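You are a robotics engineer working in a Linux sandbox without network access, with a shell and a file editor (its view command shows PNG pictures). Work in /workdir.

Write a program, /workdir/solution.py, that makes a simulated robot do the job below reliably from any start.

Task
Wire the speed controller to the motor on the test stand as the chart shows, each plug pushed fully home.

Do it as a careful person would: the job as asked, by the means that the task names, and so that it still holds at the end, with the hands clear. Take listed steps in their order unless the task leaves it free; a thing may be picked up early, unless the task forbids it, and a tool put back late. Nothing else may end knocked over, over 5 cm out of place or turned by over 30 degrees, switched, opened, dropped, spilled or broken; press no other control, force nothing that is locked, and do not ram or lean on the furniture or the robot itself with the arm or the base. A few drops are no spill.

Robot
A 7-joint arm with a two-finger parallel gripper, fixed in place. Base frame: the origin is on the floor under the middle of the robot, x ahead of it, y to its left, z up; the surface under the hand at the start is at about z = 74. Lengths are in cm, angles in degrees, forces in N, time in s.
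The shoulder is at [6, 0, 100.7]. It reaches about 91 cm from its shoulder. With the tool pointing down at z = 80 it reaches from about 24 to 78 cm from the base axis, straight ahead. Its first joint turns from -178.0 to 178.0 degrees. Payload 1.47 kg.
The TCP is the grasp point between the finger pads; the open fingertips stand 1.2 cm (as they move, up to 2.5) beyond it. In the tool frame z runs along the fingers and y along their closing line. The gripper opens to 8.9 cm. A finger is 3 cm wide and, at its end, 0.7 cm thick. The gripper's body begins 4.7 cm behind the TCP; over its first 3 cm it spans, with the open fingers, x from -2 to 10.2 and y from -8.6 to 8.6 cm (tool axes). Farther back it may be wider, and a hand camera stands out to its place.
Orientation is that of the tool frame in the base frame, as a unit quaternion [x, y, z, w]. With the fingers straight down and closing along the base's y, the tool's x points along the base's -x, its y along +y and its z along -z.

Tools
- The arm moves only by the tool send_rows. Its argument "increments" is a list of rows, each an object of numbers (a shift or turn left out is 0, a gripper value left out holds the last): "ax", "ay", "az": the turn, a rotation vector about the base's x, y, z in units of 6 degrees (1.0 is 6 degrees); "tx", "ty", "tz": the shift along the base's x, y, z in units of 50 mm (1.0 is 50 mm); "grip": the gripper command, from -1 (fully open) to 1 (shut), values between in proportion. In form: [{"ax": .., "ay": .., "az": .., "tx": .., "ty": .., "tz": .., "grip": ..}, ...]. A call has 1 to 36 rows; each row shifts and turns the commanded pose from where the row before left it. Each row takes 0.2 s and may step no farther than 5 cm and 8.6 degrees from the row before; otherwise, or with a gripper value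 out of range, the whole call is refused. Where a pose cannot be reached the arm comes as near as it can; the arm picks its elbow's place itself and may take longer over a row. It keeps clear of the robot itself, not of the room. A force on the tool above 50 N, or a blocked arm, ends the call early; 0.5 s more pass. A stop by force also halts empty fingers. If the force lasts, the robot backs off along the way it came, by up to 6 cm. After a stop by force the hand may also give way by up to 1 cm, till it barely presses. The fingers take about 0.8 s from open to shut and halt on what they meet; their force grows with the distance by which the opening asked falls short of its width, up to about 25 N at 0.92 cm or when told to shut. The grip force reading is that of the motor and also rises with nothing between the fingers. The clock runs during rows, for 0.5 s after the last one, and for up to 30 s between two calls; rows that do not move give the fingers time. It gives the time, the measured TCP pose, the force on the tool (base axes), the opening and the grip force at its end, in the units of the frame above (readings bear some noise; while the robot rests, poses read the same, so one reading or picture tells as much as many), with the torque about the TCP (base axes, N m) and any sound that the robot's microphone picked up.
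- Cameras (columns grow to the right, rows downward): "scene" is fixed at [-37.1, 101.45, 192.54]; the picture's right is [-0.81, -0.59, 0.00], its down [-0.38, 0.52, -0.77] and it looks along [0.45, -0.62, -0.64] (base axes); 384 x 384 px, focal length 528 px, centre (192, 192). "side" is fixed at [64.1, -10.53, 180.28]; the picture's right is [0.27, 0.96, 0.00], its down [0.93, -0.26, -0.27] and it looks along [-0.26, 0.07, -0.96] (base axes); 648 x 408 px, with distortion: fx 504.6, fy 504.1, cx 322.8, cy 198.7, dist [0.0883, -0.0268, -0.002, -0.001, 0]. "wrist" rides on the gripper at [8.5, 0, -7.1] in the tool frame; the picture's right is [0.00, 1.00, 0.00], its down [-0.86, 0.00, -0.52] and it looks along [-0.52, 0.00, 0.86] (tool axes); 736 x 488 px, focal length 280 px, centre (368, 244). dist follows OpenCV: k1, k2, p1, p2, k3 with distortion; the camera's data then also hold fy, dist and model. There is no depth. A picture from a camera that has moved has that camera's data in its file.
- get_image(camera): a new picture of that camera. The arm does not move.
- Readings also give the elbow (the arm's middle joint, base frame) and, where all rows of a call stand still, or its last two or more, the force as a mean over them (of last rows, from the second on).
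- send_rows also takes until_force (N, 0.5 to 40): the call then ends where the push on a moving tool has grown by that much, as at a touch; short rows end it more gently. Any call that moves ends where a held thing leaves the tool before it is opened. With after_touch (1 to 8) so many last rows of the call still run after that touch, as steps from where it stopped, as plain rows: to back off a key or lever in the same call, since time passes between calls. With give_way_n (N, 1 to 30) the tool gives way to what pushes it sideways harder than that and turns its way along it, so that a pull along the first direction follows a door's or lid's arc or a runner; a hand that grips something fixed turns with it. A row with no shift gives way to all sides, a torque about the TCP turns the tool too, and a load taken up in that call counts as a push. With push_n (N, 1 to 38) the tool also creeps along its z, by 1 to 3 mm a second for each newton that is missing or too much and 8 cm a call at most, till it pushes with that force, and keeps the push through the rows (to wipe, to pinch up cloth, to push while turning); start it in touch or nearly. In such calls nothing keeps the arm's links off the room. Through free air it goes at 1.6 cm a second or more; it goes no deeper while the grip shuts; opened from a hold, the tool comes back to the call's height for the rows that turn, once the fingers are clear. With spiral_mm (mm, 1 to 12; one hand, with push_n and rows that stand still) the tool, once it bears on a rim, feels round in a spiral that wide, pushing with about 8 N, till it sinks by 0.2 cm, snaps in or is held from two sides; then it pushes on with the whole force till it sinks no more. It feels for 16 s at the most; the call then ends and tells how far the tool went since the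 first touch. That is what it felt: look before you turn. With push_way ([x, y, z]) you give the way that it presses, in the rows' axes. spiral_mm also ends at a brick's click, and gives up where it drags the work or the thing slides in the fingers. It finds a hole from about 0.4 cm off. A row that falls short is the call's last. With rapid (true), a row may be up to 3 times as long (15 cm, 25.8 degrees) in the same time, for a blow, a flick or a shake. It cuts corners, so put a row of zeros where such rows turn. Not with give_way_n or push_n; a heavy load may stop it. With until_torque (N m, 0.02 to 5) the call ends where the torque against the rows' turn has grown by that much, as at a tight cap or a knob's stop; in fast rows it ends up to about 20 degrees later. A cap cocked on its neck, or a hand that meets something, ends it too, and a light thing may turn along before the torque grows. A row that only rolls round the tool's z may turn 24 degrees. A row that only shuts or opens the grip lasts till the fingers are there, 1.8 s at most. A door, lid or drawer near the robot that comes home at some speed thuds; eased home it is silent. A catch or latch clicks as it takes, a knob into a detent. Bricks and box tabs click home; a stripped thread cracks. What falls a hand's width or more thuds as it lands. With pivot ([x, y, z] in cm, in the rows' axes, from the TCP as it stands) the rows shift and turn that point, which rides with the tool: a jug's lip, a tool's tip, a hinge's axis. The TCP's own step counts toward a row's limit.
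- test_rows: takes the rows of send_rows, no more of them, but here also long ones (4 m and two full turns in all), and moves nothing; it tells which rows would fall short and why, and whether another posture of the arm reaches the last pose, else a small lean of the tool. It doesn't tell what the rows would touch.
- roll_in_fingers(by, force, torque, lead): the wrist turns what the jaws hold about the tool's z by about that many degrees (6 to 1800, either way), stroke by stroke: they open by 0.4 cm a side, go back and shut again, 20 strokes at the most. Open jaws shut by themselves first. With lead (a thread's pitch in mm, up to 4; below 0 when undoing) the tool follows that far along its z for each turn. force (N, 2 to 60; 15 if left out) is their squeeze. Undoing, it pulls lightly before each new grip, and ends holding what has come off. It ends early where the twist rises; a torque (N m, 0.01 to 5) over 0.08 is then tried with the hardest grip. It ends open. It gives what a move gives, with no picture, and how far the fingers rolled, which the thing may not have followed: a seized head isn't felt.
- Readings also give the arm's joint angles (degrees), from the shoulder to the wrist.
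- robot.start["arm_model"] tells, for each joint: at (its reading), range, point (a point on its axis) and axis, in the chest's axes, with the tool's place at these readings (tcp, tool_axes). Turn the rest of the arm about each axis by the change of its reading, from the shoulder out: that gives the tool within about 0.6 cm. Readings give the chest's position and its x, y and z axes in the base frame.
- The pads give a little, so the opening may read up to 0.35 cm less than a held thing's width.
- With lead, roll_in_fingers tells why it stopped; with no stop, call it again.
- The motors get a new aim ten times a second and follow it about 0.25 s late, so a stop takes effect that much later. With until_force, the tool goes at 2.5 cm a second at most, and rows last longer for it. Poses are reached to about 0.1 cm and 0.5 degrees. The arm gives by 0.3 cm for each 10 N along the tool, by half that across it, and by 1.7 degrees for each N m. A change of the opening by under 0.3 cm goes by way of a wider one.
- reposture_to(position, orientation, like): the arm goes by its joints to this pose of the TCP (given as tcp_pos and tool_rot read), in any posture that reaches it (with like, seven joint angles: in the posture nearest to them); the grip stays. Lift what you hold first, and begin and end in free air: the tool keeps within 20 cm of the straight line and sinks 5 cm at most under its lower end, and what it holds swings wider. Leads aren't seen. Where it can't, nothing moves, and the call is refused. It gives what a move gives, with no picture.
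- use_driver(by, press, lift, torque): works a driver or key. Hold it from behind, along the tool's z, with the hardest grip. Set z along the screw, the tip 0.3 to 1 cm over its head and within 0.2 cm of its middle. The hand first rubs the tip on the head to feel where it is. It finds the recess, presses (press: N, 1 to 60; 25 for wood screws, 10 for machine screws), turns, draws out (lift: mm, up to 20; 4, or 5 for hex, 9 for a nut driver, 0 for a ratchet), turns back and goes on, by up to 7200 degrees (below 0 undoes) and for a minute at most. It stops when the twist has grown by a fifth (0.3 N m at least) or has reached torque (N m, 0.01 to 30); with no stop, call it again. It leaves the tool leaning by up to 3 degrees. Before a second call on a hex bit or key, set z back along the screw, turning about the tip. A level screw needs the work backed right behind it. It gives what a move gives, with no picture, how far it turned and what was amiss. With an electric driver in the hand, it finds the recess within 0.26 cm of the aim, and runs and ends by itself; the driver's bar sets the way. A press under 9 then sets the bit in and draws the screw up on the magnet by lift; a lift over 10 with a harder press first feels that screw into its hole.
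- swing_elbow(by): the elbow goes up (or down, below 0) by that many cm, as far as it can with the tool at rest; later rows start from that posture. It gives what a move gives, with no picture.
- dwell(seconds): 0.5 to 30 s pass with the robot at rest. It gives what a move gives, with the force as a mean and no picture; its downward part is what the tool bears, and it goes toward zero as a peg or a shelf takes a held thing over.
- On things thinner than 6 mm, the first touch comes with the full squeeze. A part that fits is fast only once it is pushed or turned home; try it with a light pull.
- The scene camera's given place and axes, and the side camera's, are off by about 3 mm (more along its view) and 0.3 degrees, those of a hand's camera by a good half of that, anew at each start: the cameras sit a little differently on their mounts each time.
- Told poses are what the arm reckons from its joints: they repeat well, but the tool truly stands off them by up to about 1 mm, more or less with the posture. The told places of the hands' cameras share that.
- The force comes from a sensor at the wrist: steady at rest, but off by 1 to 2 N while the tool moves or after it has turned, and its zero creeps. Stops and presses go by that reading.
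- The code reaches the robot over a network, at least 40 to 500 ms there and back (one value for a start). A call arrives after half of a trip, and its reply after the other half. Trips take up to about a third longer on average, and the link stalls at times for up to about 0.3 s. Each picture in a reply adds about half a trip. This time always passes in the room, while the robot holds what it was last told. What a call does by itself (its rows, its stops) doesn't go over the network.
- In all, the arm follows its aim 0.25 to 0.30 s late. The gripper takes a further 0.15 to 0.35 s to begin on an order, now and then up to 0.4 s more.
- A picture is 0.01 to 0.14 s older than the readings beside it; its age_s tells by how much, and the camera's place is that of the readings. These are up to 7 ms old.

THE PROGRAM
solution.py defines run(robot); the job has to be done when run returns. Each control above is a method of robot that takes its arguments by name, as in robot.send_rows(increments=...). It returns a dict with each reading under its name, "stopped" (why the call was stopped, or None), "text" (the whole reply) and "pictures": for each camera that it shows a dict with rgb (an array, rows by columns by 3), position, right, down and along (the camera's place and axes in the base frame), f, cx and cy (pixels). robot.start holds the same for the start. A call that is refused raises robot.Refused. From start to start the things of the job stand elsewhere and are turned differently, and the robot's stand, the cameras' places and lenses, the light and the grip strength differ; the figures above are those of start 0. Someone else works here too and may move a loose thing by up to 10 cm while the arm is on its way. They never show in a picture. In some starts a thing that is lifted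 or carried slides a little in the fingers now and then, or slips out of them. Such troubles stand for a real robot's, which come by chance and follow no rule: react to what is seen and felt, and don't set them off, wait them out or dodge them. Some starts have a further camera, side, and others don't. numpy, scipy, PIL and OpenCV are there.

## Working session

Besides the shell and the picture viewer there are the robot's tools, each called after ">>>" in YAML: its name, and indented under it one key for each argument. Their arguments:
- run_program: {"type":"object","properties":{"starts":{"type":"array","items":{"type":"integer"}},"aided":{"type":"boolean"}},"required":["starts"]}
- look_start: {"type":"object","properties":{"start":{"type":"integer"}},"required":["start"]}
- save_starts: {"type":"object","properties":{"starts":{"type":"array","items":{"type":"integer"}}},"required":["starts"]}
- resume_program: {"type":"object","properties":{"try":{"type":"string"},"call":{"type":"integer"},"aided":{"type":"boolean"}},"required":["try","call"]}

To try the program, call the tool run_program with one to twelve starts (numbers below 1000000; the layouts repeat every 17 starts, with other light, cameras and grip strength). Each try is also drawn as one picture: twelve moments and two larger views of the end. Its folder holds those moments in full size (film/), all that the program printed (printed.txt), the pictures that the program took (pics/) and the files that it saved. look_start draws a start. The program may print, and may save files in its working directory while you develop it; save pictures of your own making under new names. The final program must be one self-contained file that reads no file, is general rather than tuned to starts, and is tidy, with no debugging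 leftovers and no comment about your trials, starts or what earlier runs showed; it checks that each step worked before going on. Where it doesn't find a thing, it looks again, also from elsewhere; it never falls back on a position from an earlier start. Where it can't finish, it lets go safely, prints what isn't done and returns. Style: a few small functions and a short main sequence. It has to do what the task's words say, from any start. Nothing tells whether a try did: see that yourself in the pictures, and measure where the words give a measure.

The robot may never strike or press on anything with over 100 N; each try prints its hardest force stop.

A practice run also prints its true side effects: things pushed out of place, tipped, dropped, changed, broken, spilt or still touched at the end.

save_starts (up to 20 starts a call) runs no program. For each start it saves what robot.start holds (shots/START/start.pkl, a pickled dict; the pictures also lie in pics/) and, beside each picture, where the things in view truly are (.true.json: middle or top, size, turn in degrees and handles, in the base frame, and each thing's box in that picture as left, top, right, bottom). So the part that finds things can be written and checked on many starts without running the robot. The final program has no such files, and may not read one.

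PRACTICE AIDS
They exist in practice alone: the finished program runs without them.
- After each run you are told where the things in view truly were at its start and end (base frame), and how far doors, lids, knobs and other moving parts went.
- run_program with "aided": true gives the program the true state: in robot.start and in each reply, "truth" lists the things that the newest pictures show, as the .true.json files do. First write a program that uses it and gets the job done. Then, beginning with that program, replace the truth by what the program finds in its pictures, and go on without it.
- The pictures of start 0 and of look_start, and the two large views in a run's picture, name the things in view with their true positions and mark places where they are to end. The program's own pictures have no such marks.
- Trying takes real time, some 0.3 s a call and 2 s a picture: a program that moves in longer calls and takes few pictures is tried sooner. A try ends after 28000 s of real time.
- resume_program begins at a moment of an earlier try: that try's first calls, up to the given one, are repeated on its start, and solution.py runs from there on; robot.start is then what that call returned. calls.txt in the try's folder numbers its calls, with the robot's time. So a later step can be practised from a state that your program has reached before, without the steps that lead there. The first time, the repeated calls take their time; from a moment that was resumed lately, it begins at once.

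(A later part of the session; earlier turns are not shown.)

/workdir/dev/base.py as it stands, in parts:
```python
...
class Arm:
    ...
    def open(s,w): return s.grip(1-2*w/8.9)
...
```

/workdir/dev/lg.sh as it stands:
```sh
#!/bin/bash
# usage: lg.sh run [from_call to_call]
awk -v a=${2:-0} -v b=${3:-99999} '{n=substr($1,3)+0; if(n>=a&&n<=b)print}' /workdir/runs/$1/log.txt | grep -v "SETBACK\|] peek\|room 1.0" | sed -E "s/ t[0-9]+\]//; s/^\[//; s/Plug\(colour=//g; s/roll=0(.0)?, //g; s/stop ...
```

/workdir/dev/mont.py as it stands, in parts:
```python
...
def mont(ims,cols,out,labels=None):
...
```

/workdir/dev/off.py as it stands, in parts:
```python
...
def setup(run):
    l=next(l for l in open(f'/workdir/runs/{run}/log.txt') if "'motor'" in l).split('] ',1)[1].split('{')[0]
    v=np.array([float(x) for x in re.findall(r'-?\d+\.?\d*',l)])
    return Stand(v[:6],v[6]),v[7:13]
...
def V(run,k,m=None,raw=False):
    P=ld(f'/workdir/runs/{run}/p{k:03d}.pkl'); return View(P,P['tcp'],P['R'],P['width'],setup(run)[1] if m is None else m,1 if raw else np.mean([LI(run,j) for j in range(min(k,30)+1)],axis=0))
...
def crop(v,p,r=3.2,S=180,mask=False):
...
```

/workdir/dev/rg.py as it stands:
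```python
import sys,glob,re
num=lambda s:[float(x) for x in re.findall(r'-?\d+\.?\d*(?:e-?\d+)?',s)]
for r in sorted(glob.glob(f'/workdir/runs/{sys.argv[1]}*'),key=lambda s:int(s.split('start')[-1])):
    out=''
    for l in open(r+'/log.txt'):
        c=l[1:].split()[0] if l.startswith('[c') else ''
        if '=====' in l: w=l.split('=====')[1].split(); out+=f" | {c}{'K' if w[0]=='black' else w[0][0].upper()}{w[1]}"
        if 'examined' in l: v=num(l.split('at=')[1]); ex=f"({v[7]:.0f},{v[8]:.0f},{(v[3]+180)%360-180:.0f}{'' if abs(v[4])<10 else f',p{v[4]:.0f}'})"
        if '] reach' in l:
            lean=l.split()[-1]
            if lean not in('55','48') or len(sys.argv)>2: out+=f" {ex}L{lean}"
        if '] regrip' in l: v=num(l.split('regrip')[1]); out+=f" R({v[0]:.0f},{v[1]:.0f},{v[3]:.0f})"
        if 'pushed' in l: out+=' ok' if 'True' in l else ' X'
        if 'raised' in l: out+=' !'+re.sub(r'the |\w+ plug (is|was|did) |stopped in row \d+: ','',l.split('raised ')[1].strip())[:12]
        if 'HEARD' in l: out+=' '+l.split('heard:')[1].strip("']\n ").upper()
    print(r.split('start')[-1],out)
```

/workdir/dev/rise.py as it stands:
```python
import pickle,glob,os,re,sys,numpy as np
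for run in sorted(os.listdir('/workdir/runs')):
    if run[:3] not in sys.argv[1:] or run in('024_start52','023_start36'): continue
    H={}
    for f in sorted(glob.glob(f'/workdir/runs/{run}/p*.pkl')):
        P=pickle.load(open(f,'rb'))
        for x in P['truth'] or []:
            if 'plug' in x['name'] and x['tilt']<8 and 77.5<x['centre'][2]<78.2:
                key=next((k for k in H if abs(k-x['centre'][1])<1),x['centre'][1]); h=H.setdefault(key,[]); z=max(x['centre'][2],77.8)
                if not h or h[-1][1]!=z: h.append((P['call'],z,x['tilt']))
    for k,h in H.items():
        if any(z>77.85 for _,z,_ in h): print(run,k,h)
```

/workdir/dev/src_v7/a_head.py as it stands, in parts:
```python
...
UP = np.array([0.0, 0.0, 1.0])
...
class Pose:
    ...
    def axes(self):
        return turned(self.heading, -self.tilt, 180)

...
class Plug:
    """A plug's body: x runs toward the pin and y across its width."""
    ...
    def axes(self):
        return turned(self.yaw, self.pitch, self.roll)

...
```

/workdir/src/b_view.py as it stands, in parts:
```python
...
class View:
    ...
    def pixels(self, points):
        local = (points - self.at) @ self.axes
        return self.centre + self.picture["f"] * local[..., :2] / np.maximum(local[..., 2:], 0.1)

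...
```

>>> run_program:
  starts: [80,218,248,207,209,233,245,204,212,222,256,227]
  aided: true

```text
start 80: the program ran to its end; ended at 942 s after 417 calls; force stops 0; side effects: none; picture: runs/034_start80/film.png
truly, at the start (base frame, cm): motor lead middle [58.4, -30.1, 74.3]; bullet plug middle [46.4, -28.2, 74.5], turned -82.0 degrees; bullet plug middle [47.0, -32.3, 74.5], turned -82.0 degrees; motor lead middle [66.2, 43.4, 74.3]; bullet plug middle [55.3, 38.3, 74.5], turned -55.0 degrees; bullet plug middle [57.8, 34.9, 74.5], turned -55.0 degrees; motor lead middle [66.9, -47.1, 74.3]; bullet plug middle [55.9, -42.4, 74.5], turned -103.0 degrees; bullet plug middle [55.0, -46.5, 74.5], turned -103.0 degrees; sensor lead middle [72.9, 14.1, 74.3]; sensor plug middle [63.2, 21.0, 74.5], turned -115.0 degrees; sensor plug middle [61.3, 17.2, 74.5], turned -115.0 degrees
truly, at the end (base frame, cm): motor lead middle [61.3, -5.5, 81.3]; bullet plug middle [61.1, -17.3, 77.7], turned -90.0 degrees; bullet plug middle [61.2, 6.9, 77.8], turned 15.0 degrees; motor lead middle [59.1, -6.6, 81.8]; bullet plug middle [61.1, -20.7, 77.8], turned 166.0 degrees; bullet plug middle [61.2, 3.7, 77.8], turned -74.0 degrees; motor lead middle [60.2, -13.5, 81.2]; bullet plug middle [61.2, -23.9, 77.8], turned -91.0 degrees; bullet plug middle [61.2, 0.3, 77.8], turned 15.0 degrees; sensor lead middle [55.6, -10.8, 78.5]; sensor plug middle [61.1, -14.0, 77.8], turned 179.0 degrees; sensor plug middle [61.1, -3.0, 77.8], turned 180.0 degrees; wiring chart middle [91.3, -10.2, 87.3], turned -82.0 degrees
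pics 67 setbacks 0

start 218: the program ran to its end; ended at 941 s after 428 calls; force stops 0; side effects: none; picture: runs/034_start218/film.png
truly, at the start (base frame, cm): motor lead middle [49.9, -37.3, 74.3]; bullet plug middle [39.5, -31.2, 74.5], turned -110.0 degrees; bullet plug middle [38.1, -35.2, 74.5], turned -110.0 degrees; motor lead middle [47.1, 24.8, 74.3]; bullet plug middle [37.5, 28.4, 74.5], turned -126.0 degrees; bullet plug middle [35.0, 25.1, 74.5], turned -126.0 degrees; motor lead middle [50.9, -51.4, 74.3]; bullet plug middle [42.7, -42.7, 74.5], turned -126.0 degrees; bullet plug middle [40.2, -46.1, 74.5], turned -126.0 degrees; sensor lead middle [56.4, 20.6, 74.3]; sensor plug middle [44.6, 22.2, 74.5], turned -87.0 degrees; sensor plug middle [44.8, 18.0, 74.5], turned -87.0 degrees
truly, at the end (base frame, cm): motor lead middle [47.2, -7.9, 82.7]; bullet plug middle [46.1, -17.3, 77.7], turned -90.0 degrees; bullet plug middle [46.1, 6.9, 77.7], turned 15.0 degrees; motor lead middle [45.7, -8.8, 85.4]; bullet plug middle [46.1, -20.6, 77.7], turned -105.0 degrees; bullet plug middle [46.1, 3.6, 77.7], turned -90.0 degrees; motor lead middle [45.6, -11.7, 84.4]; bullet plug middle [46.1, -23.9, 77.7], turned -90.0 degrees; bullet plug middle [46.1, 0.3, 77.8], turned 16.0 degrees; sensor lead middle [39.9, -10.7, 80.4]; sensor plug middle [46.1, -14.0, 77.8], turned 180.0 degrees; sensor plug middle [46.1, -3.0, 77.8], turned -180.0 degrees; wiring chart middle [74.0, -17.0, 87.3], turned -87.0 degrees
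pics 67 setbacks 0

start 248: the program ran to its end; ended at 2601 s after 1224 calls; force stops 0; side effects: none; picture: runs/034_start248/film.png
truly, at the start (base frame, cm): motor lead middle [64.0, -31.5, 74.3]; bullet plug middle [52.3, -34.9, 74.5], turned -52.0 degrees; bullet plug middle [54.9, -38.2, 74.5], turned -52.0 degrees; motor lead middle [59.4, 25.9, 74.3]; bullet plug middle [49.4, 32.4, 74.5], turned -113.0 degrees; bullet plug middle [47.7, 28.6, 74.5], turned -113.0 degrees; motor lead middle [60.4, -56.6, 74.3]; bullet plug middle [51.0, -49.3, 74.5], turned -118.0 degrees; bullet plug middle [49.0, -53.0, 74.5], turned -118.0 degrees; sensor lead middle [55.6, 8.6, 75.6]; sensor plug middle [44.3, 11.3, 74.5], turned -88.0 degrees; sensor plug middle [44.4, 7.1, 74.5], turned -88.0 degrees
truly, at the end (base frame, cm): motor lead middle [56.5, -7.0, 79.7]; bullet plug middle [56.1, -17.3, 77.7], turned -90.0 degrees; bullet plug middle [56.1, 7.0, 77.7], turned 14.0 degrees; motor lead middle [55.4, -6.6, 79.5]; bullet plug middle [56.1, -20.6, 77.7], turned 152.0 degrees; bullet plug middle [56.1, 3.6, 77.8], turned -103.0 degrees; motor lead middle [55.0, -12.8, 80.7]; bullet plug middle [56.1, -23.9, 77.8], turned -90.0 degrees; bullet plug middle [56.1, 0.4, 77.8], turned -164.0 degrees; sensor lead middle [54.3, -8.9, 79.7]; sensor plug middle [56.1, -14.0, 77.8], turned 179.0 degrees; sensor plug middle [56.1, -3.0, 77.8], turned 2.0 degrees; wiring chart middle [84.7, -14.1, 87.3], turned -85.0 degrees
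pics 185 setbacks 13

start 207: the program ran to its end; ended at 801 s after 392 calls; force stops 0; side effects: none; picture: runs/034_start207/film.png
truly, at the start (base frame, cm): motor lead middle [38.2, -43.3, 74.3]; bullet plug middle [27.8, -37.2, 74.5], turned -84.0 degrees; bullet plug middle [28.3, -41.4, 74.5], turned -84.0 degrees; motor lead middle [56.8, 28.5, 74.3]; bullet plug middle [44.8, 29.4, 74.5], turned -84.0 degrees; bullet plug middle [45.3, 25.2, 74.5], turned -84.0 degrees; motor lead middle [43.4, -51.8, 74.3]; bullet plug middle [33.2, -45.4, 74.6], turned -112.0 degrees; bullet plug middle [31.7, -49.3, 74.5], turned -112.0 degrees; sensor lead middle [41.4, 1.6, 74.3]; sensor plug middle [31.4, 0.2, 74.5], turned -100.0 degrees; sensor plug middle [30.7, -3.9, 74.5], turned -100.0 degrees; wiring chart middle [73.1, -20.5, 87.3], turned -104.0 degrees
truly, at the end (base frame, cm): motor lead middle [44.9, -17.9, 79.1]; bullet plug middle [46.1, -27.4, 77.7], turned -90.0 degrees; bullet plug middle [46.1, -3.1, 77.7], turned -74.0 degrees; motor lead middle [45.4, -15.9, 80.9]; bullet plug middle [46.1, -30.6, 77.7], turned 165.0 degrees; bullet plug middle [46.1, -6.4, 77.7], turned -105.0 degrees; motor lead middle [44.7, -23.8, 80.5]; bullet plug middle [46.1, -33.9, 77.7], turned -90.0 degrees; bullet plug middle [46.1, -9.7, 77.7], turned 0.0 degrees; sensor lead middle [52.6, -20.4, 83.1]; sensor plug middle [46.1, -24.1, 77.8], turned -180.0 degrees; sensor plug middle [46.1, -12.9, 77.8], turned 180.0 degrees; wiring chart middle [73.1, -20.5, 87.3], turned -104.0 degrees
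pics 63 setbacks 0

start 209: the program ran to its end; ended at 2010 s after 935 calls; force stops 0; side effects: none; picture: runs/034_start209/film.png
truly, at the start (base frame, cm): motor lead middle [57.5, -32.9, 74.3]; bullet plug middle [47.2, -26.6, 74.5], turned -111.0 degrees; bullet plug middle [45.7, -30.5, 74.5], turned -111.0 degrees; motor lead middle [56.5, 37.5, 74.3]; bullet plug middle [44.6, 38.4, 74.5], turned -85.0 degrees; bullet plug middle [45.0, 34.3, 74.5], turned -85.0 degrees; motor lead middle [66.8, -39.8, 74.4]; bullet plug middle [56.9, -33.0, 74.6], turned -114.0 degrees; bullet plug middle [55.2, -36.9, 74.5], turned -114.0 degrees; sensor lead middle [63.7, 31.3, 74.3]; sensor plug middle [51.8, 32.2, 74.5], turned -84.0 degrees; sensor plug middle [52.2, 28.0, 74.5], turned -84.0 degrees
truly, at the end (base frame, cm): motor lead middle [61.9, 1.6, 79.5]; bullet plug middle [61.1, -7.3, 77.8], turned -90.0 degrees; bullet plug middle [61.1, 16.9, 77.7], turned -60.0 degrees; motor lead middle [62.7, 2.6, 82.5]; bullet plug middle [61.1, -10.6, 78.2], turned 162.0 degrees; bullet plug middle [61.1, 13.6, 77.8], turned -87.0 degrees; motor lead middle [61.1, -4.0, 80.0]; bullet plug middle [61.1, -13.9, 77.8], turned -91.0 degrees; bullet plug middle [61.1, 10.3, 77.9], turned 12.0 degrees; sensor lead middle [58.9, -1.0, 78.8]; sensor plug middle [54.5, -2.8, 75.0], turned -24.0 degrees; sensor plug middle [61.1, 7.0, 77.8], turned -179.0 degrees; wiring chart middle [91.3, 2.1, 87.3], turned -80.0 degrees
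Not done: the black lead is not fully home in the motor's socket sensor.
pics 142 setbacks 21

start 233: the program ran to its end; ended at 911 s after 447 calls; force stops 0; side effects: none; picture: runs/034_start233/film.png
truly, at the start (base frame, cm): motor lead middle [58.4, -30.1, 74.3]; bullet plug middle [46.4, -28.2, 74.5], turned -82.0 degrees; bullet plug middle [47.0, -32.3, 74.5], turned -82.0 degrees; motor lead middle [66.2, 43.4, 74.3]; bullet plug middle [55.3, 38.3, 74.5], turned -55.0 degrees; bullet plug middle [57.8, 34.9, 74.5], turned -55.0 degrees; motor lead middle [66.9, -47.1, 74.3]; bullet plug middle [55.9, -42.4, 74.5], turned -103.0 degrees; bullet plug middle [55.0, -46.5, 74.5], turned -103.0 degrees; sensor lead middle [72.9, 14.1, 74.3]; sensor plug middle [63.2, 21.0, 74.5], turned -115.0 degrees; sensor plug middle [61.3, 17.2, 74.5], turned -115.0 degrees
truly, at the end (base frame, cm): motor lead middle [61.1, -5.3, 81.8]; bullet plug middle [61.1, -17.3, 77.7], turned -90.0 degrees; bullet plug middle [61.1, 6.9, 77.8], turned 15.0 degrees; motor lead middle [59.2, -6.6, 81.7]; bullet plug middle [61.1, -20.6, 77.7], turned 166.0 degrees; bullet plug middle [61.1, 3.7, 77.8], turned -74.0 degrees; motor lead middle [60.4, -13.3, 81.2]; bullet plug middle [61.1, -23.9, 77.8], turned -91.0 degrees; bullet plug middle [61.1, 0.3, 77.7], turned 15.0 degrees; sensor lead middle [55.4, -10.4, 78.5]; sensor plug middle [61.1, -14.0, 77.8], turned 179.0 degrees; sensor plug middle [61.1, -3.0, 77.8], turned -180.0 degrees; wiring chart middle [91.3, -10.2, 87.3], turned -82.0 degrees
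pics 72 setbacks 0

start 245: the program ran to its end; ended at 4074 s after 2245 calls; force stops 0; side effects: none; picture: runs/034_start245/film.png
truly, at the start (base frame, cm): motor lead middle [56.0, -32.7, 74.6]; bullet plug middle [43.8, -33.9, 74.6], turned -59.0 degrees; bullet plug middle [46.0, -37.5, 74.5], turned -59.0 degrees; motor lead middle [53.2, 16.6, 74.3]; bullet plug middle [44.6, 24.8, 74.5], turned -123.0 degrees; bullet plug middle [42.3, 21.3, 74.5], turned -123.0 degrees; motor lead middle [45.0, -42.5, 74.3]; bullet plug middle [34.2, -37.4, 74.5], turned -105.0 degrees; bullet plug middle [33.1, -41.4, 74.5], turned -105.0 degrees; sensor lead middle [51.9, 2.8, 76.4]; sensor plug middle [41.1, 6.5, 74.5], turned -94.0 degrees; sensor plug middle [40.8, 2.3, 74.5], turned -94.0 degrees
truly, at the end (base frame, cm): motor lead middle [49.9, -12.5, 79.6]; bullet plug middle [51.1, -22.4, 77.8], turned 164.0 degrees; bullet plug middle [51.2, 1.9, 77.8], turned -73.0 degrees; motor lead middle [51.0, -11.7, 80.3]; bullet plug middle [51.1, -25.7, 77.8], turned 136.0 degrees; bullet plug middle [51.1, -1.4, 77.8], turned -104.0 degrees; motor lead middle [44.9, -41.1, 74.3]; bullet plug middle [34.3, -36.2, 74.5], turned -105.0 degrees; bullet plug middle [33.8, -37.4, 74.5], turned -116.0 degrees; sensor lead middle [47.5, -15.8, 77.8]; sensor plug middle [51.1, -19.0, 77.8], turned -180.0 degrees; sensor plug middle [51.1, -8.0, 77.8], turned -1.0 degrees
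Not done: the orange lead is not fully home in the motor's socket C.
Not done: the orange lead is not fully home in the controller's socket C.
pics 465 setbacks 46

start 204: the program ran to its end; ended at 800 s after 420 calls; force stops 0; side effects: none; picture: runs/034_start204/film.png
truly, at the start (base frame, cm): motor lead middle [41.4, -27.1, 74.3]; bullet plug middle [29.6, -24.8, 74.5], turned -91.0 degrees; bullet plug middle [29.5, -29.0, 74.5], turned -91.0 degrees; motor lead middle [43.6, 29.4, 74.3]; bullet plug middle [33.1, 35.5, 74.5], turned -112.0 degrees; bullet plug middle [31.9, 31.4, 74.5], turned -112.0 degrees; motor lead middle [54.1, -36.4, 74.3]; bullet plug middle [43.2, -41.4, 74.5], turned -55.0 degrees; bullet plug middle [45.6, -44.8, 74.5], turned -55.0 degrees; sensor lead middle [44.3, 19.8, 74.3]; sensor plug middle [32.6, 18.6, 74.5], turned -74.0 degrees; sensor plug middle [33.5, 14.5, 74.5], turned -72.0 degrees; wiring chart middle [71.3, -15.7, 87.3], turned -90.0 degrees
truly, at the end (base frame, cm): motor lead middle [46.5, -3.0, 79.8]; bullet plug middle [46.1, -12.3, 77.7], turned -90.0 degrees; bullet plug middle [46.1, 11.9, 77.7], turned 29.0 degrees; motor lead middle [45.8, -0.5, 80.8]; bullet plug middle [46.1, -15.6, 77.7], turned 165.0 degrees; bullet plug middle [46.1, 8.7, 77.7], turned -90.0 degrees; motor lead middle [45.3, -7.1, 84.8]; bullet plug middle [46.1, -18.9, 77.7], turned -90.0 degrees; bullet plug middle [46.1, 5.2, 77.8], turned 14.0 degrees; sensor lead middle [48.6, 0.7, 82.2]; sensor plug middle [46.1, -9.1, 77.8], turned -179.0 degrees; sensor plug middle [46.1, 2.0, 77.8], turned 180.0 degrees; wiring chart middle [71.3, -15.7, 87.3], turned -90.0 degrees
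pics 68 setbacks 0

start 212: the program ran to its end; ended at 1089 s after 457 calls; force stops 0; side effects: none; picture: runs/034_start212/film.png
truly, at the start (base frame, cm): motor lead middle [54.1, -30.3, 74.3]; bullet plug middle [42.5, -27.2, 74.5], turned -95.0 degrees; bullet plug middle [42.2, -31.4, 74.5], turned -95.0 degrees; motor lead middle [54.0, 37.6, 74.3]; bullet plug middle [44.7, 45.1, 74.5], turned -119.0 degrees; bullet plug middle [42.7, 41.4, 74.5], turned -119.0 degrees; motor lead middle [43.3, -37.7, 74.3]; bullet plug middle [32.5, -32.7, 74.5], turned -105.0 degrees; bullet plug middle [31.4, -36.7, 74.5], turned -105.0 degrees; sensor lead middle [41.3, 30.5, 74.3]; sensor plug middle [29.3, 30.3, 74.5], turned -79.0 degrees; sensor plug middle [30.2, 26.2, 74.5], turned -79.0 degrees; wiring chart middle [73.8, -8.6, 87.3], turned -89.0 degrees
truly, at the end (base frame, cm): motor lead middle [48.9, 4.8, 84.2]; bullet plug middle [46.1, -7.3, 77.8], turned -90.0 degrees; bullet plug middle [46.1, 16.9, 77.7], turned -60.0 degrees; motor lead middle [44.8, 3.4, 80.9]; bullet plug middle [46.2, -10.7, 77.8], turned 165.0 degrees; bullet plug middle [46.1, 13.6, 77.8], turned -90.0 degrees; motor lead middle [45.1, -3.6, 80.3]; bullet plug middle [46.1, -13.9, 77.8], turned -90.0 degrees; bullet plug middle [46.1, 10.3, 77.8], turned 15.0 degrees; sensor lead middle [42.8, -0.9, 78.3]; sensor plug middle [46.1, -4.0, 77.8], turned 180.0 degrees; sensor plug middle [46.1, 7.0, 77.8], turned 0.0 degrees; wiring chart middle [73.8, -8.6, 87.3], turned -89.0 degrees
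pics 70 setbacks 1

start 222: the program ran to its end; ended at 1455 s after 651 calls; force stops 0; side effects: none; picture: runs/034_start222/film.png
truly, at the start (base frame, cm): motor lead middle [43.3, -17.8, 76.9]; bullet plug middle [32.3, -17.3, 74.5], turned -81.0 degrees; bullet plug middle [33.0, -21.5, 74.6], turned -81.0 degrees; motor lead middle [50.7, 34.0, 74.3]; bullet plug middle [41.7, 41.8, 74.5], turned -121.0 degrees; bullet plug middle [39.6, 38.2, 74.5], turned -121.0 degrees; motor lead middle [47.0, -35.8, 74.3]; bullet plug middle [35.1, -35.7, 74.5], turned -80.0 degrees; bullet plug middle [35.8, -39.8, 74.5], turned -80.0 degrees; sensor lead middle [53.7, 18.9, 74.3]; sensor plug middle [43.9, 25.7, 74.5], turned -114.0 degrees; sensor plug middle [42.2, 21.9, 74.5], turned -114.0 degrees; wiring chart middle [65.0, -11.3, 87.3], turned -89.0 degrees
truly, at the end (base frame, cm): motor lead middle [43.5, 0.1, 82.3]; bullet plug middle [41.1, -12.3, 77.7], turned 180.0 degrees; bullet plug middle [41.1, 11.9, 77.7], turned -149.0 degrees; motor lead middle [41.5, -3.6, 85.0]; bullet plug middle [41.1, -15.7, 78.1], turned 166.0 degrees; bullet plug middle [41.1, 8.6, 77.7], turned -90.0 degrees; motor lead middle [40.9, -9.2, 80.2]; bullet plug middle [41.1, -19.0, 77.7], turned -90.0 degrees; bullet plug middle [41.2, 5.4, 77.8], turned 15.0 degrees; sensor lead middle [36.2, -6.2, 78.5]; sensor plug middle [41.1, -9.0, 77.8], turned 179.0 degrees; sensor plug middle [41.1, 2.0, 77.8], turned 179.0 degrees; wiring chart middle [65.0, -11.3, 87.3], turned -89.0 degrees
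pics 86 setbacks 4

start 256: the program ran to its end; ended at 5897 s after 2908 calls; force stops 1, the hardest at 50 N; side effects: none; picture: runs/034_start256/film.png
truly, at the start (base frame, cm): motor lead middle [43.3, -17.8, 76.9]; bullet plug middle [32.3, -17.3, 74.5], turned -81.0 degrees; bullet plug middle [33.0, -21.5, 74.6], turned -81.0 degrees; motor lead middle [50.7, 34.0, 74.3]; bullet plug middle [41.7, 41.8, 74.5], turned -121.0 degrees; bullet plug middle [39.6, 38.2, 74.5], turned -121.0 degrees; motor lead middle [47.0, -35.8, 74.3]; bullet plug middle [35.1, -35.7, 74.5], turned -80.0 degrees; bullet plug middle [35.8, -39.8, 74.5], turned -80.0 degrees; sensor lead middle [53.7, 18.9, 74.3]; sensor plug middle [43.9, 25.7, 74.5], turned -114.0 degrees; sensor plug middle [42.2, 21.9, 74.5], turned -114.0 degrees; wiring chart middle [65.0, -11.3, 87.3], turned -89.0 degrees
truly, at the end (base frame, cm): motor lead middle [38.5, -0.6, 78.8]; bullet plug middle [41.1, 11.9, 77.7], turned -150.0 degrees; bullet plug middle [41.1, -12.3, 77.8], turned -92.0 degrees; motor lead middle [40.2, 11.5, 78.0]; bullet plug middle [32.8, 19.9, 74.7], turned -26.0 degrees; bullet plug middle [36.8, 3.0, 77.7], turned -93.0 degrees; motor lead middle [40.7, -9.2, 80.6]; bullet plug middle [41.1, -19.0, 77.8], turned -89.0 degrees; bullet plug middle [41.1, 5.3, 77.8], turned 12.0 degrees; sensor lead middle [36.5, -4.5, 78.1]; sensor plug middle [41.1, -9.0, 77.8], turned 179.0 degrees; sensor plug middle [41.1, 2.1, 77.8], turned 180.0 degrees; wiring chart middle [65.0, -11.3, 87.3], turned -89.0 degrees
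Not done: the yellow lead is not fully home in the motor's socket B.
Not done: the yellow lead is not fully home in the controller's socket B.
pics 508 setbacks 26

start 227: the program ran to its end; ended at 909 s after 455 calls; force stops 0; side effects: none; picture: runs/034_start227/film.png
truly, at the start (base frame, cm): motor lead middle [41.2, -27.7, 74.4]; bullet plug middle [31.7, -22.5, 74.5], turned -61.0 degrees; bullet plug middle [33.8, -26.2, 74.5], turned -61.0 degrees; motor lead middle [41.8, 30.8, 74.3]; bullet plug middle [30.2, 33.6, 74.5], turned -94.0 degrees; bullet plug middle [29.9, 29.5, 74.5], turned -94.0 degrees; motor lead middle [56.9, -41.2, 74.3]; bullet plug middle [45.5, -44.8, 74.5], turned -62.0 degrees; bullet plug middle [47.4, -48.6, 74.5], turned -62.0 degrees; sensor lead middle [42.5, 15.6, 74.3]; sensor plug middle [31.3, 11.7, 74.5], turned -61.0 degrees; sensor plug middle [33.3, 8.0, 74.5], turned -61.0 degrees; wiring chart middle [73.7, -10.2, 87.3], turned -77.0 degrees
truly, at the end (base frame, cm): motor lead middle [44.6, -6.1, 79.5]; bullet plug middle [46.1, -17.3, 77.7], turned -90.0 degrees; bullet plug middle [46.1, 6.9, 77.7], turned -75.0 degrees; motor lead middle [45.8, -6.4, 80.7]; bullet plug middle [46.1, -20.6, 77.8], turned 166.0 degrees; bullet plug middle [46.1, 3.6, 77.7], turned -90.0 degrees; motor lead middle [44.7, -11.8, 84.9]; bullet plug middle [46.1, -23.9, 77.7], turned -89.0 degrees; bullet plug middle [46.1, 0.3, 77.7], turned -74.0 degrees; sensor lead middle [42.8, -8.9, 84.6]; sensor plug middle [46.1, -14.0, 77.8], turned 180.0 degrees; sensor plug middle [46.1, -3.0, 77.8], turned -180.0 degrees; wiring chart middle [73.7, -10.2, 87.3], turned -77.0 degrees
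pics 67 setbacks 1
```

```bash
cd /workdir; python3 dev/rg.py 031 | sed 's/ !robot refuse//g'
```

```text
(no output)
```

```bash
cd /workdir && python3 dev/rg.py 034 | sed 's/ !robot refuse//g' | grep -E "^(248|209|245|222|256) " | cut -c1-1250; python3 dev/rise.py 034
```

```text
209  | c33K2 (-9,31,-176)L0 R(-9,42,135) ok | c86K1 ok | c127B2 ok | c179B1 X | c235O2 (-5,-29,156)L0 R(-10,-34,-150) ok | c281O1 ok | c323Y2 ok | c364Y1 ok POP !something ke R(-16,14,120) !force on too !force on too | c444K1 R(-16,14,120) !not in finge | c542K1 X !not snap in R(-14,-8,-105) | c588K1 !arm fell sho !arm fell sho | c597K1 !arm fell sho !arm fell sho | c603K1 !arm has no w (-7,-6,-82,p16)L0 R(-16,-4,-120) R(-16,-0,-150) !black lead m | c633K1 !arm fell sho !arm fell sho | c642K1 !arm has no w !arm fell sho !arm fell sho | c654K1 !arm has no w (-7,-1,-142)L0 R(-16,-4,-135) !not in finge | c696K1 !arm fell sho !arm fell sho | c705K1 !arm has no w !arm fell sho !arm fell sho !arm has no w | c726K1 !arm fell sho !arm fell sho | c735K1 !arm has no w (-10,-1,-146)L0 R(-16,-4,-135) !black plug h | c770K1 !arm fell sho !arm fell sho | c779K1 !arm has no w !arm fell sho !arm fell sho | c788K1 !arm has no w !arm fell sho !arm fell sho | c800K1 !arm has no w !arm fell sho !arm fell sho | c809K1 !arm has no w (-12,-1,-147)L0 R(-16,-0,-150) !black plug h | c839K1 !arm fell sho !arm fell sho | c848K1 (-11,1,-160)L0 R(-14,-8,-105) X !not snap in R(-14,-8,-105) | c913K1 !arm fell sho !arm fell sho !arm has no w
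222  | c35K2 (3,29,155)L0 R(-7,38,150) ok | c88K1 ok | c131B2 (-8,-14,-170)L0 R(-13,-26,-180) !blue plug ha | c161B2 (-4,-21,106)L0 R(-9,-18,105) X !not snap in !there is no  | c270B2 ok | c338B1 (-5,-20,177)L0 R(-16,-18,-150) !blue plug ha | c368B1 (-13,-17,-151,p-12)L0 R(-16,-14,-150) !blue plug ha | c401B1 (-12,-13,-164)L0 R(-13,-22,-105) ok | c467O2 (-5,-32,-173)L0 R(-13,-30,-180) ok | c517O1 ok | c559Y2 ok | c600Y1 ok
245  | c34K2 ok | c85K1 ok | c126B2 (-7,-20,-150)L0 R(-16,-18,-195) ok | c185B1 (-7,-25,-139,p26)L0 R(-16,-18,-135) R(-13,-20,-105) !blue lead ma | c214B1 (-12,-20,-158)L0 R(-16,-16,-150) !blue plug ha | c244B1 !not in finge | c289B1 (-16,-16,-176)L0 R(-13,-20,-105) X !not snap in | c338B1 POP R(-16,-6,-135) !blue lead ma | c421B2 (-14,-23,-66)L0 R(-16,-38,-90) X !not snap in R(-13,-34,-165) | c476B2 !arm fell sho R(-16,-10,-120) | c510B2 (-17,-26,-14)L0 !fingers came | c539B2 (-17,-26,-14)L0 !fingers came | c567O2 !orange lead  | c595O2 !orange lead  | c620O2 !orange lead  | c645O2 !orange lead  | c670O2 !orange lead  | c705O2 !orange lead  | c730O2 !orange lead  | c755O2 !orange lead  | c789O2 !orange lead  | c814O2 !orange lead  | c839Y2 ok | c879Y1 ok | c924B2 (-17,-26,-14)L0 !fingers came | c949B2 (-17,-26,-14)L0 !fingers came | c977B2 (-17,-26,-14)L0 !fingers came | c1005B2 (-17,-26,-14)L0 | c1041B2 (-18,-26,-13)L0 | c1076B2 (-19,-27,-18)L0 R(-16,-36,-90) !not in finge | c1127B2 ok | c1174B1 !not in finge | c1196B1 !not in finge | c1228B1 (-11,-6,29,p42)L20 R(-14,4,105) !blue lead ma | c1255O2 !orange lead  | c1310O2 !orange lead  | c1364O2 !orange lead  | c1416O2 !orange lead  | c1460O2 !orange lead  | c1505O2 !orange lead 
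248  | c34K2 ok | c85K1 ok | c145B2 (-3,-26,-143)L0 R(-9,-30,-150) ok | c191B1 ok | c230O2 (-5,-41,152)L0 R(-11,-38,-150) ok | c277O1 ok | c318Y2 ok | c360Y1 ok POP !something ke R(-16,4,150) | c448K1 X !not snap in R(-14,8,105) | c490K1 !not in finge | c532K1 (-13,6,97,p48)L20 R(-16,2,120) R(-14,-18,-105) !black lead m | c563K1 !not in finge | c586K1 X !not snap in R(-16,2,120) | c632K1 ok POP !something ke R(-14,8,105) | c689K1 R(-16,-14,-120) POP !not in finge !not in finge | c773K1 (-7,-9,-65)L0 !fingers came | c795K1 (-7,-9,-63)L0 R(-16,-10,-135) R(-16,-14,-120) !not stay whe | c828K1 (-9,-10,-71)L0 R(-14,-18,-105) !not in finge | c878K1 ok | c950O1 POP ok | c1003O1 POP ok | c1083O1 R(-16,-26,-180) R(-16,-20,-135) !orange lead  | c1158O1 ok
256  | c34K2 (3,29,156)L0 R(-6,38,135) X !not snap in R(-12,-0,90) | c88K2 (-11,-4,-75,p15)L0 | c184K2 X !not snap in R(-12,10,90) | c238K2 ok | c287K1 POP ok | c335K1 ok | c385B2 (-8,-18,-174)L0 R(-13,-26,-180) ok | c439B1 POP ok | c485B1 POP ok | c539B1 (9,-21,-2)L40 !not in finge | c563B1 (9,-21,3)L40 R(-13,-22,-105) ok | c613O2 (-6,-32,-170)L0 R(-13,-30,-180) ok | c662O1 ok | c704Y2 (-1,41,149)L0 R(-6,40,150) X !not snap in R(-8,26,180) | c756Y2 X POP !something ke R(-12,26,180) | c818Y2 ok POP !something ke R(-16,20,120) | c868Y2 R(-16,26,165) !yellow lead  | c905Y2 ok POP !something ke R(-14,16,105) | c955Y2 X !not snap in R(-8,30,180) | c1004Y2 X !not snap in R(-13,12,-105) | c1052Y2 ok | c1105Y1 !not in finge | c1126Y1 !not in finge | c1158Y1 (-13,11,-122)L0 R(-12,26,105) R(-16,20,120) !yellow lead  | c1213Y1 POP !held thing l !force on too R(-8,26,180) !arm was bloc | c1392Y2 (-8,26,160)L0 | c1507Y2 (-9,22,126)L0 R(-11,32,120) !yellow plug  | c1537Y2 (-9,25,-129,p39)L0 | c1658Y2 (-8,27,79,p-30)L0 | c1766Y2 (-13,26,56)L0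 | c1862Y2 ok | c1909Y1 POP ok | c1998Y1 POP ok | c2093Y1 POP !force on too R(-8,24,-120) | c2130Y2 !yellow lead  | c2218Y2 !yellow lead  | c2301Y2 !yellow lead  | c2386Y2 !yellow lead  | c2469Y2 !yellow le
034_start209 10.4 [(318, 77.8, 2), (449, 77.9, 4)]
034_start209 -10.6 [(400, 77.8, 1), (409, 77.9, 5)]
034_start222 -15.7 [(636, 78.1, 2)]
034_start256 8.7 [(853, 77.8, 3), (1987, 77.9, 2), (1993, 77.8, 3), (2075, 77.9, 7), (2093, 77.8, 2)]
```

```bash
cd /workdir && W=90 dev/lg.sh 034_start209 392 445 | grep -v standing; W=90 dev/lg.sh 034_start248 388 449 | grep -v standing; W=90 dev/lg.sh 034_start222 622 640 | grep -v standing; for s in 209 248 222; do grep "gap ('motor', 'B')" runs/034_start$s/log.txt | head -2; done
```

```text
c392 p62 heading 164.92 32.23
c396 p62 rim [-0.01 0.01 -0.17]
c397 p62 sank 0.43
c398 p62 pushed motor B [0.22 -0.09 -1.25] True
c400 p63 gap motor B 0
c430 p68 gap motor sensor 0.75
c434 p68 higher 1.71 False
c436 p69 gap motor sensor 1.15
c437 p69 HEARD [heard: pop]
c439 p69 raised something keeps the black plug from going home
c440 p69 regrip [-16. 14. 0.5] 119.92 15
c441 p69 raised the force on the tool changed by as much as was asked; 
c442 p69 raised the force on the tool changed by as much as was asked; 
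c444 p69 ===== black 1

c388 p63 heading 149.91 31.79
c392 p63 rim [-0.04 -0.02 -0.26]
c393 p63 sank 0.31
c394 p63 pushed motor B [0.2 -0.04 -1.08] True
c396 p64 gap motor B -1.57
c400 p64 higher 1.09 False
c402 p65 gap motor B -0.72
c408 p65 raised the robot refused a move it found no way there; nothing moved
c433 p70 gap controller sensor 0.37
c437 p70 higher 0.99 False
c439 p71 gap controller sensor 0.59
c440 p71 HEARD [heard: pop]
c442 p71 raised something keeps the black plug from going home
c443 p71 regrip [-16. 4. 0.85] 149.91 15
c448 p71 ===== black 1

c624 p81 in hand 1.30 0.0 1.13; crosses False
c627 p82 in hand 1.30 0.05 1.07
c628 p82 heading 164.99 16.69
c632 p82 rim [0.05 -0.01 -0.23]
c633 p82 sank 0.27
c634 p82 pushed motor B [0.15 -0.14 -0.67] True
c636 p83 gap motor B 0.09
[c400 p63 t900] gap ('motor', 'B') 0
[c396 p64 t864] gap ('motor', 'B') -1.57
[c402 p65 t875] gap ('motor', 'B') -0.72
[c636 p83 t1430] gap ('motor', 'B') 0.09
```

```bash
cd /workdir && for r in runs/034_start{209,248,80,207,212}; do grep "standing.*sensor" $r/log.txt | head -6 | sed -E 's/.* (p[0-9]+) .*\(.(.).*\) /\1 \2 /' | xargs; done; python3 - <<'E'
exec(open('/workdir/dev/off.py').read())
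ims=[];lab=[]
for run,k,name,col,r in (('034_start209',64,('motor','sensor'),'black',4),('034_start209',65,('motor','sensor'),'black',4),('034_start248',66,('controller','sensor'),'black',4),('034_start248',67,('controller','sensor'),'black',4)):
    st,_=setup(run); v=V(run,k); p=Plug(col,st.sockets[name]+1.2*UP,90,90); ims+=[crop(v,p,r),crop(v,p,r,mask=True)]; lab+=[f'{run[9:]} {k}']*2
for run,k,name,col in (('034_start209',68,('motor','sensor'),'black'),('034_start209',69,('motor','sensor'),'black'),('034_start248',70,('controller','sensor'),'black'),('034_start248',71,('controller','sensor'),'black'),('034_start248',64,('motor','B'),'yellow'),('034_start222',83,('motor','B'),'yellow'),('034_start209',63,('motor','B'),'yellow'),('034_start222',84,('motor','B'),'yellow')):
    st,_=setup(run); v=V(run,k); p=Plug(col,st.sockets[name]+1.2*UP,90,90); ims+=[crop(v,p,3.5)]; lab+=[f'{run[9:]} {k}']
mont(ims,8,'/workdir/v/a.png',lab)
E
```

```text
p64 m 0.00 p64 c 0.99 p65 m 0.00 p66 m 0.0 p67 m 0.0 p111 c 0.88
p66 m 1.0 p66 c 0.01 p67 c 0.20 p68 c 0.31 p69 c 0.0 p110 m 0.11
p64 m 0.98 p64 c 0.98
p61 m 0.99 p61 c 0.94
p67 m 1.0 p67 c 0.99
```

View /workdir/v/a.png

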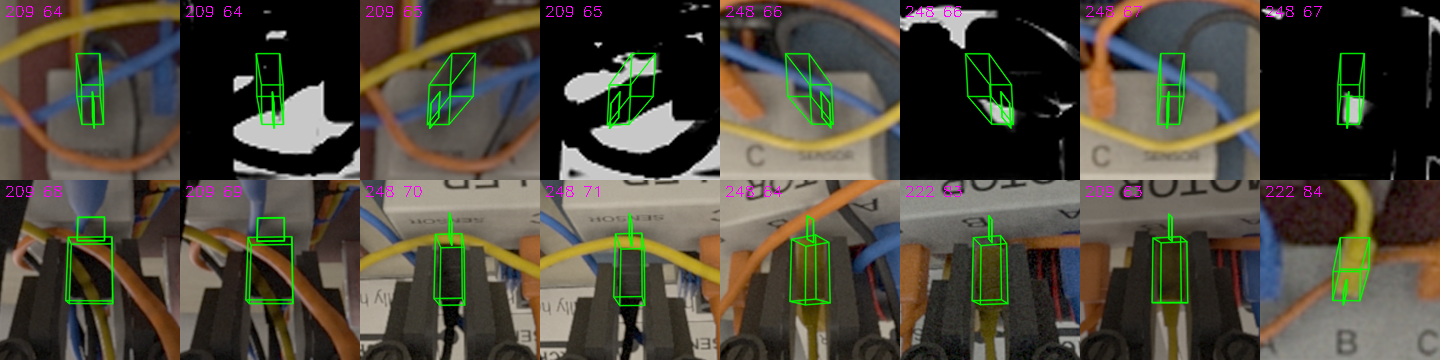

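```bash
cd /workdir; diff -rq src dev/src_v7; python3 - <<'E'
exec(open('/workdir/dev/off.py').read())
ims=[];lab=[]
for run,k,name,col,r in (('034_start222',83,('motor','B'),'yellow',5),('034_start222',84,('motor','B'),'yellow',8),('034_start222',78,('motor','B'),'yellow',8),('034_start248',64,('motor','B'),'yellow',5)):
    st,_=setup(run); v=V(run,k); c=v.pixels(st.sockets[name]+.5*UP); R=r*v.picture['f']/((st.sockets[name]-v.at)@v.axes[:,2]); kk=180/R
    ims.append(cv2.warpAffine(np.clip(255*(v.rgb/255)**.7,0,255).astype('u1'),np.array([[kk,0,180-kk*c[0]],[0,kk,180-kk*c[1]]]),(360,360),flags=cv2.INTER_CUBIC)); lab.append(f'{run[9:]} {k}')
mont(ims,4,'/workdir/v/a.png',lab)
E
W=100 dev/lg.sh 034_start245 185 345 | grep -v "=====\|crosses"
```

```text
c190 p32 guesses [[-7.39 -24.62] 219 0.83 [-6.23 -23.71] 213 0.46]
c197 p34 examined blue  221.22 26.05 0.79 [-7.41 -24.54 1.07]; room 0.94
c198 p34 reach -138.77 0
c206 p34 regrip [-16. -18. 0.55] -134.91 15
c209 p34 regrip [-13. -20. 0.55] -104.91 15
c212 p34 raised the blue lead may tip its plug up again
c220 p35 guesses [[-12.37 -20.24] 203 0.83]
c227 p37 examined blue  202.31 1.78 0.85 [-12.42 -20.22 0.67]
c228 p37 reach -157.68 0
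c236 p37 regrip [-16. -16. 0.55] -149.91 15
c242 p38 caged -0.67; raised the blue plug has moved to where the hand has no room
c251 p39 guesses [[-15.58 -15.57] 184 0.85]
c258 p41 examined blue  183.41 1.29 0.87 [-15.54 -15.5 0.6 ]
c259 p41 reach -176.58 48
c266 p41 shut 1.17 0.49
c271 p42 in hand 1.26 -0.17 1.09
c274 p42 shut 1.09 -0.11
c276 p43 in hand 1.09 -0.09 1.09
c279 p43 shut 1.48 0.14
c281 p44 in hand 1.25 0.0 1.48
c283 p44 bank 18.0
c288 p44 raised the blue plug is not in the fingers
c290 p44 raised the robot refused a move row 1 steps farther than a row can; nothing moved; raised the robot refused a move row 1 steps farther than a row can; nothing moved
c294 p45 guesses [[-15.84 -16.16] 184 0.82]
c301 p47 examined blue  184.12 1.57 0.87 [-15.81 -16.1 0.6 ]; room 0.99
c302 p47 reach -175.87 0
c310 p47 regrip [-13. -20. 0.55] -104.91 15
c316 p48 caged -0.44
c319 p48 shut 1.21 0.22
c321 p49 in hand 1.40 0.17 1.21
c324 p50 in hand 1.57 0.02 1.13
c325 p50 heading -164.91 23.30
c329 p50 rim [0.02 -0.01 -0.09]
c330 p50 sank -0.01
c333 p50 pushed controller A [-0.39 -0.17 -1.75] False
c336 p50 raised the blue plug did not snap in
c343 p51 guesses [[-4.05 7.39] 410 0.54 [-5.08 -4.77] 348 0.50]
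```

View /workdir/v/a.png

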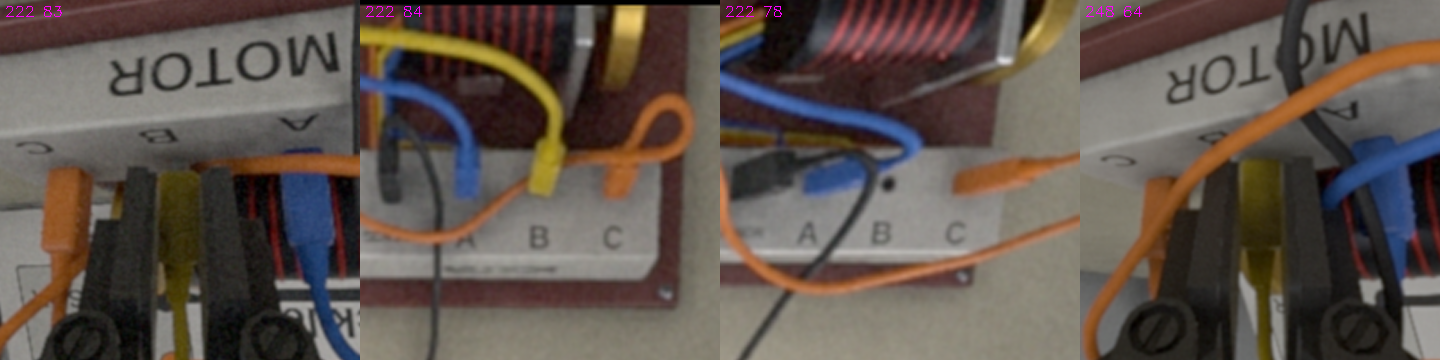

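```bash
cd /workdir && W=100 dev/lg.sh 034_start256 704 1105 | grep "heading\|rim\|sank\|pushed\|gap\|higher\|in hand" | sed -E 's/^(c[0-9]+) (p[0-9]+) heading/\n\1 \2 H/; s/^c[0-9]+ p[0-9]+ //; s/controller/c/; s/; crosses False//' | tr '\n' ' ' | sed -E 's/ (c[0-9]+ p[0-9]+ H)/\n\1/g'; echo; grep -h "guesses" runs/034_start245/log.txt | awk '{print $1,$2}' | sed -n '8,18p' | xargs; grep -h "guesses" runs/034_start256/log.txt | awk '{n=substr($1,3)+0; if(n>700&&n<1400||n>2100&&n<2160)print $1,$2}' | xargs; grep -v "changed by as much\|held thing" runs/034_start256/moves.txt | grep "stopped" | cut -c1-230 | head
```

```text
in hand 1.37 0.0 1.12 in hand 1.37 0.07 1.12 
c737 p112 H 180.14 14.55 rim [0.11 0.01 -0.18] sank 0.22 pushed c B [0.39 -0.01 -1.04] False higher 1.08 False in hand 1.14 0.0 1.08 in hand 1.25 0.0 1.12 in hand 1.25 0.0 1.08 
c791 p118 H 180.14 14.01 rim [0.02 -0.02 -0.2 ] sank 0.29 pushed c B [0.23 -0.01 -0.64] False higher 1.08 True gap c B 0.5 higher 1.08 False gap c B 0.57 in hand 1.44 0.02 1.12 in hand 1.46 0.0 1.08 
c845 p125 H 180.14 14.59 rim [0.02 0. -0.22] sank 0.33 pushed c B [0.23 0. -1.18] True gap c B 0.82 higher 1.08 False gap c B 0.89 in hand 1.44 0.05 1.12; lift off stand in hand 1.49 1.82 1.12 in hand 1.49 0.67 1.12 in hand 1.46 0.05 1.12 in hand 1.51 -0.09 1.08 
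c932 p138 H 180.14 14.54 rim [-0.03 -0.01 -0.13] sank 0.29 pushed c B [0.21 -0.03 -1.17] True gap c B 0.77 higher 1.08 False gap c B 1.02 in hand 1.38 0.05 1.12 in hand 1.43 0.77 1.08 in hand 1.43 0.15 1.08 
c985 p146 H 180.14 14.54 rim [0.07 -0.01 -0.26] sank 0.27 pushed c B [0.45 0. -1.45] False higher 1.08 False in hand 1.42 -0.02 1.12; lift off stand in hand 1.39 -0.02 1.12 
c1033 p151 H -164.85 14.21 rim [0.11 0.02 -0.2 ] sank 0.29 pushed c B [0.41 0.09 -0.84] False higher 1.12 False in hand 1.26 -0.07 1.08 in hand 1.20 0.02 1.08 
c1085 p156 H 180.14 13.93 rim [-0.04 -0.05 -0.24] sank 0.24 pushed c B [0.17 -0.02 -1.11] True gap c B 0.57 higher 1.08 False gap c B 0.72 
[c343 p51 [c364 p56 [c376 p59 [c388 p62 [c428 p67 [c483 p73 [c517 p77 [c545 p82 [c573 p87 [c576 p88 [c579 p89
[c708 p107 [c762 p113 [c824 p121 [c874 p128 [c911 p134 [c961 p141 [c1010 p147 [c1058 p152 [c1109 p159 [c1132 p162 [c1161 p166 [c1219 p175 [c1238 p180 [c1250 p183 [c1272 p188 [c1398 p199 [c2103 p333 [c2107 p334 [c2136 p335 [c2157 p340
c1147 send_rows 2 {} t2687.0 [29.88, 9.26, 77.44] F[0.2, 0.2, 0.4] w0.0 q[-90, -32, 126, 135, 6, 71, 149]  stopped in row 1: the force on the tool passed its limit at 50 N (the readings are from after the stop); the commanded pose
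c1390 send_rows 27 {} t3172.4 [36.88, 4.35, 83.4] F[0.3, 0.3, 0.0] w2.32 q[12, -28, 4, 179, 32, 4, 149]  stopped in row 25: the arm was blocked (arm near the robot's body); the commanded pose is now the measured one
```

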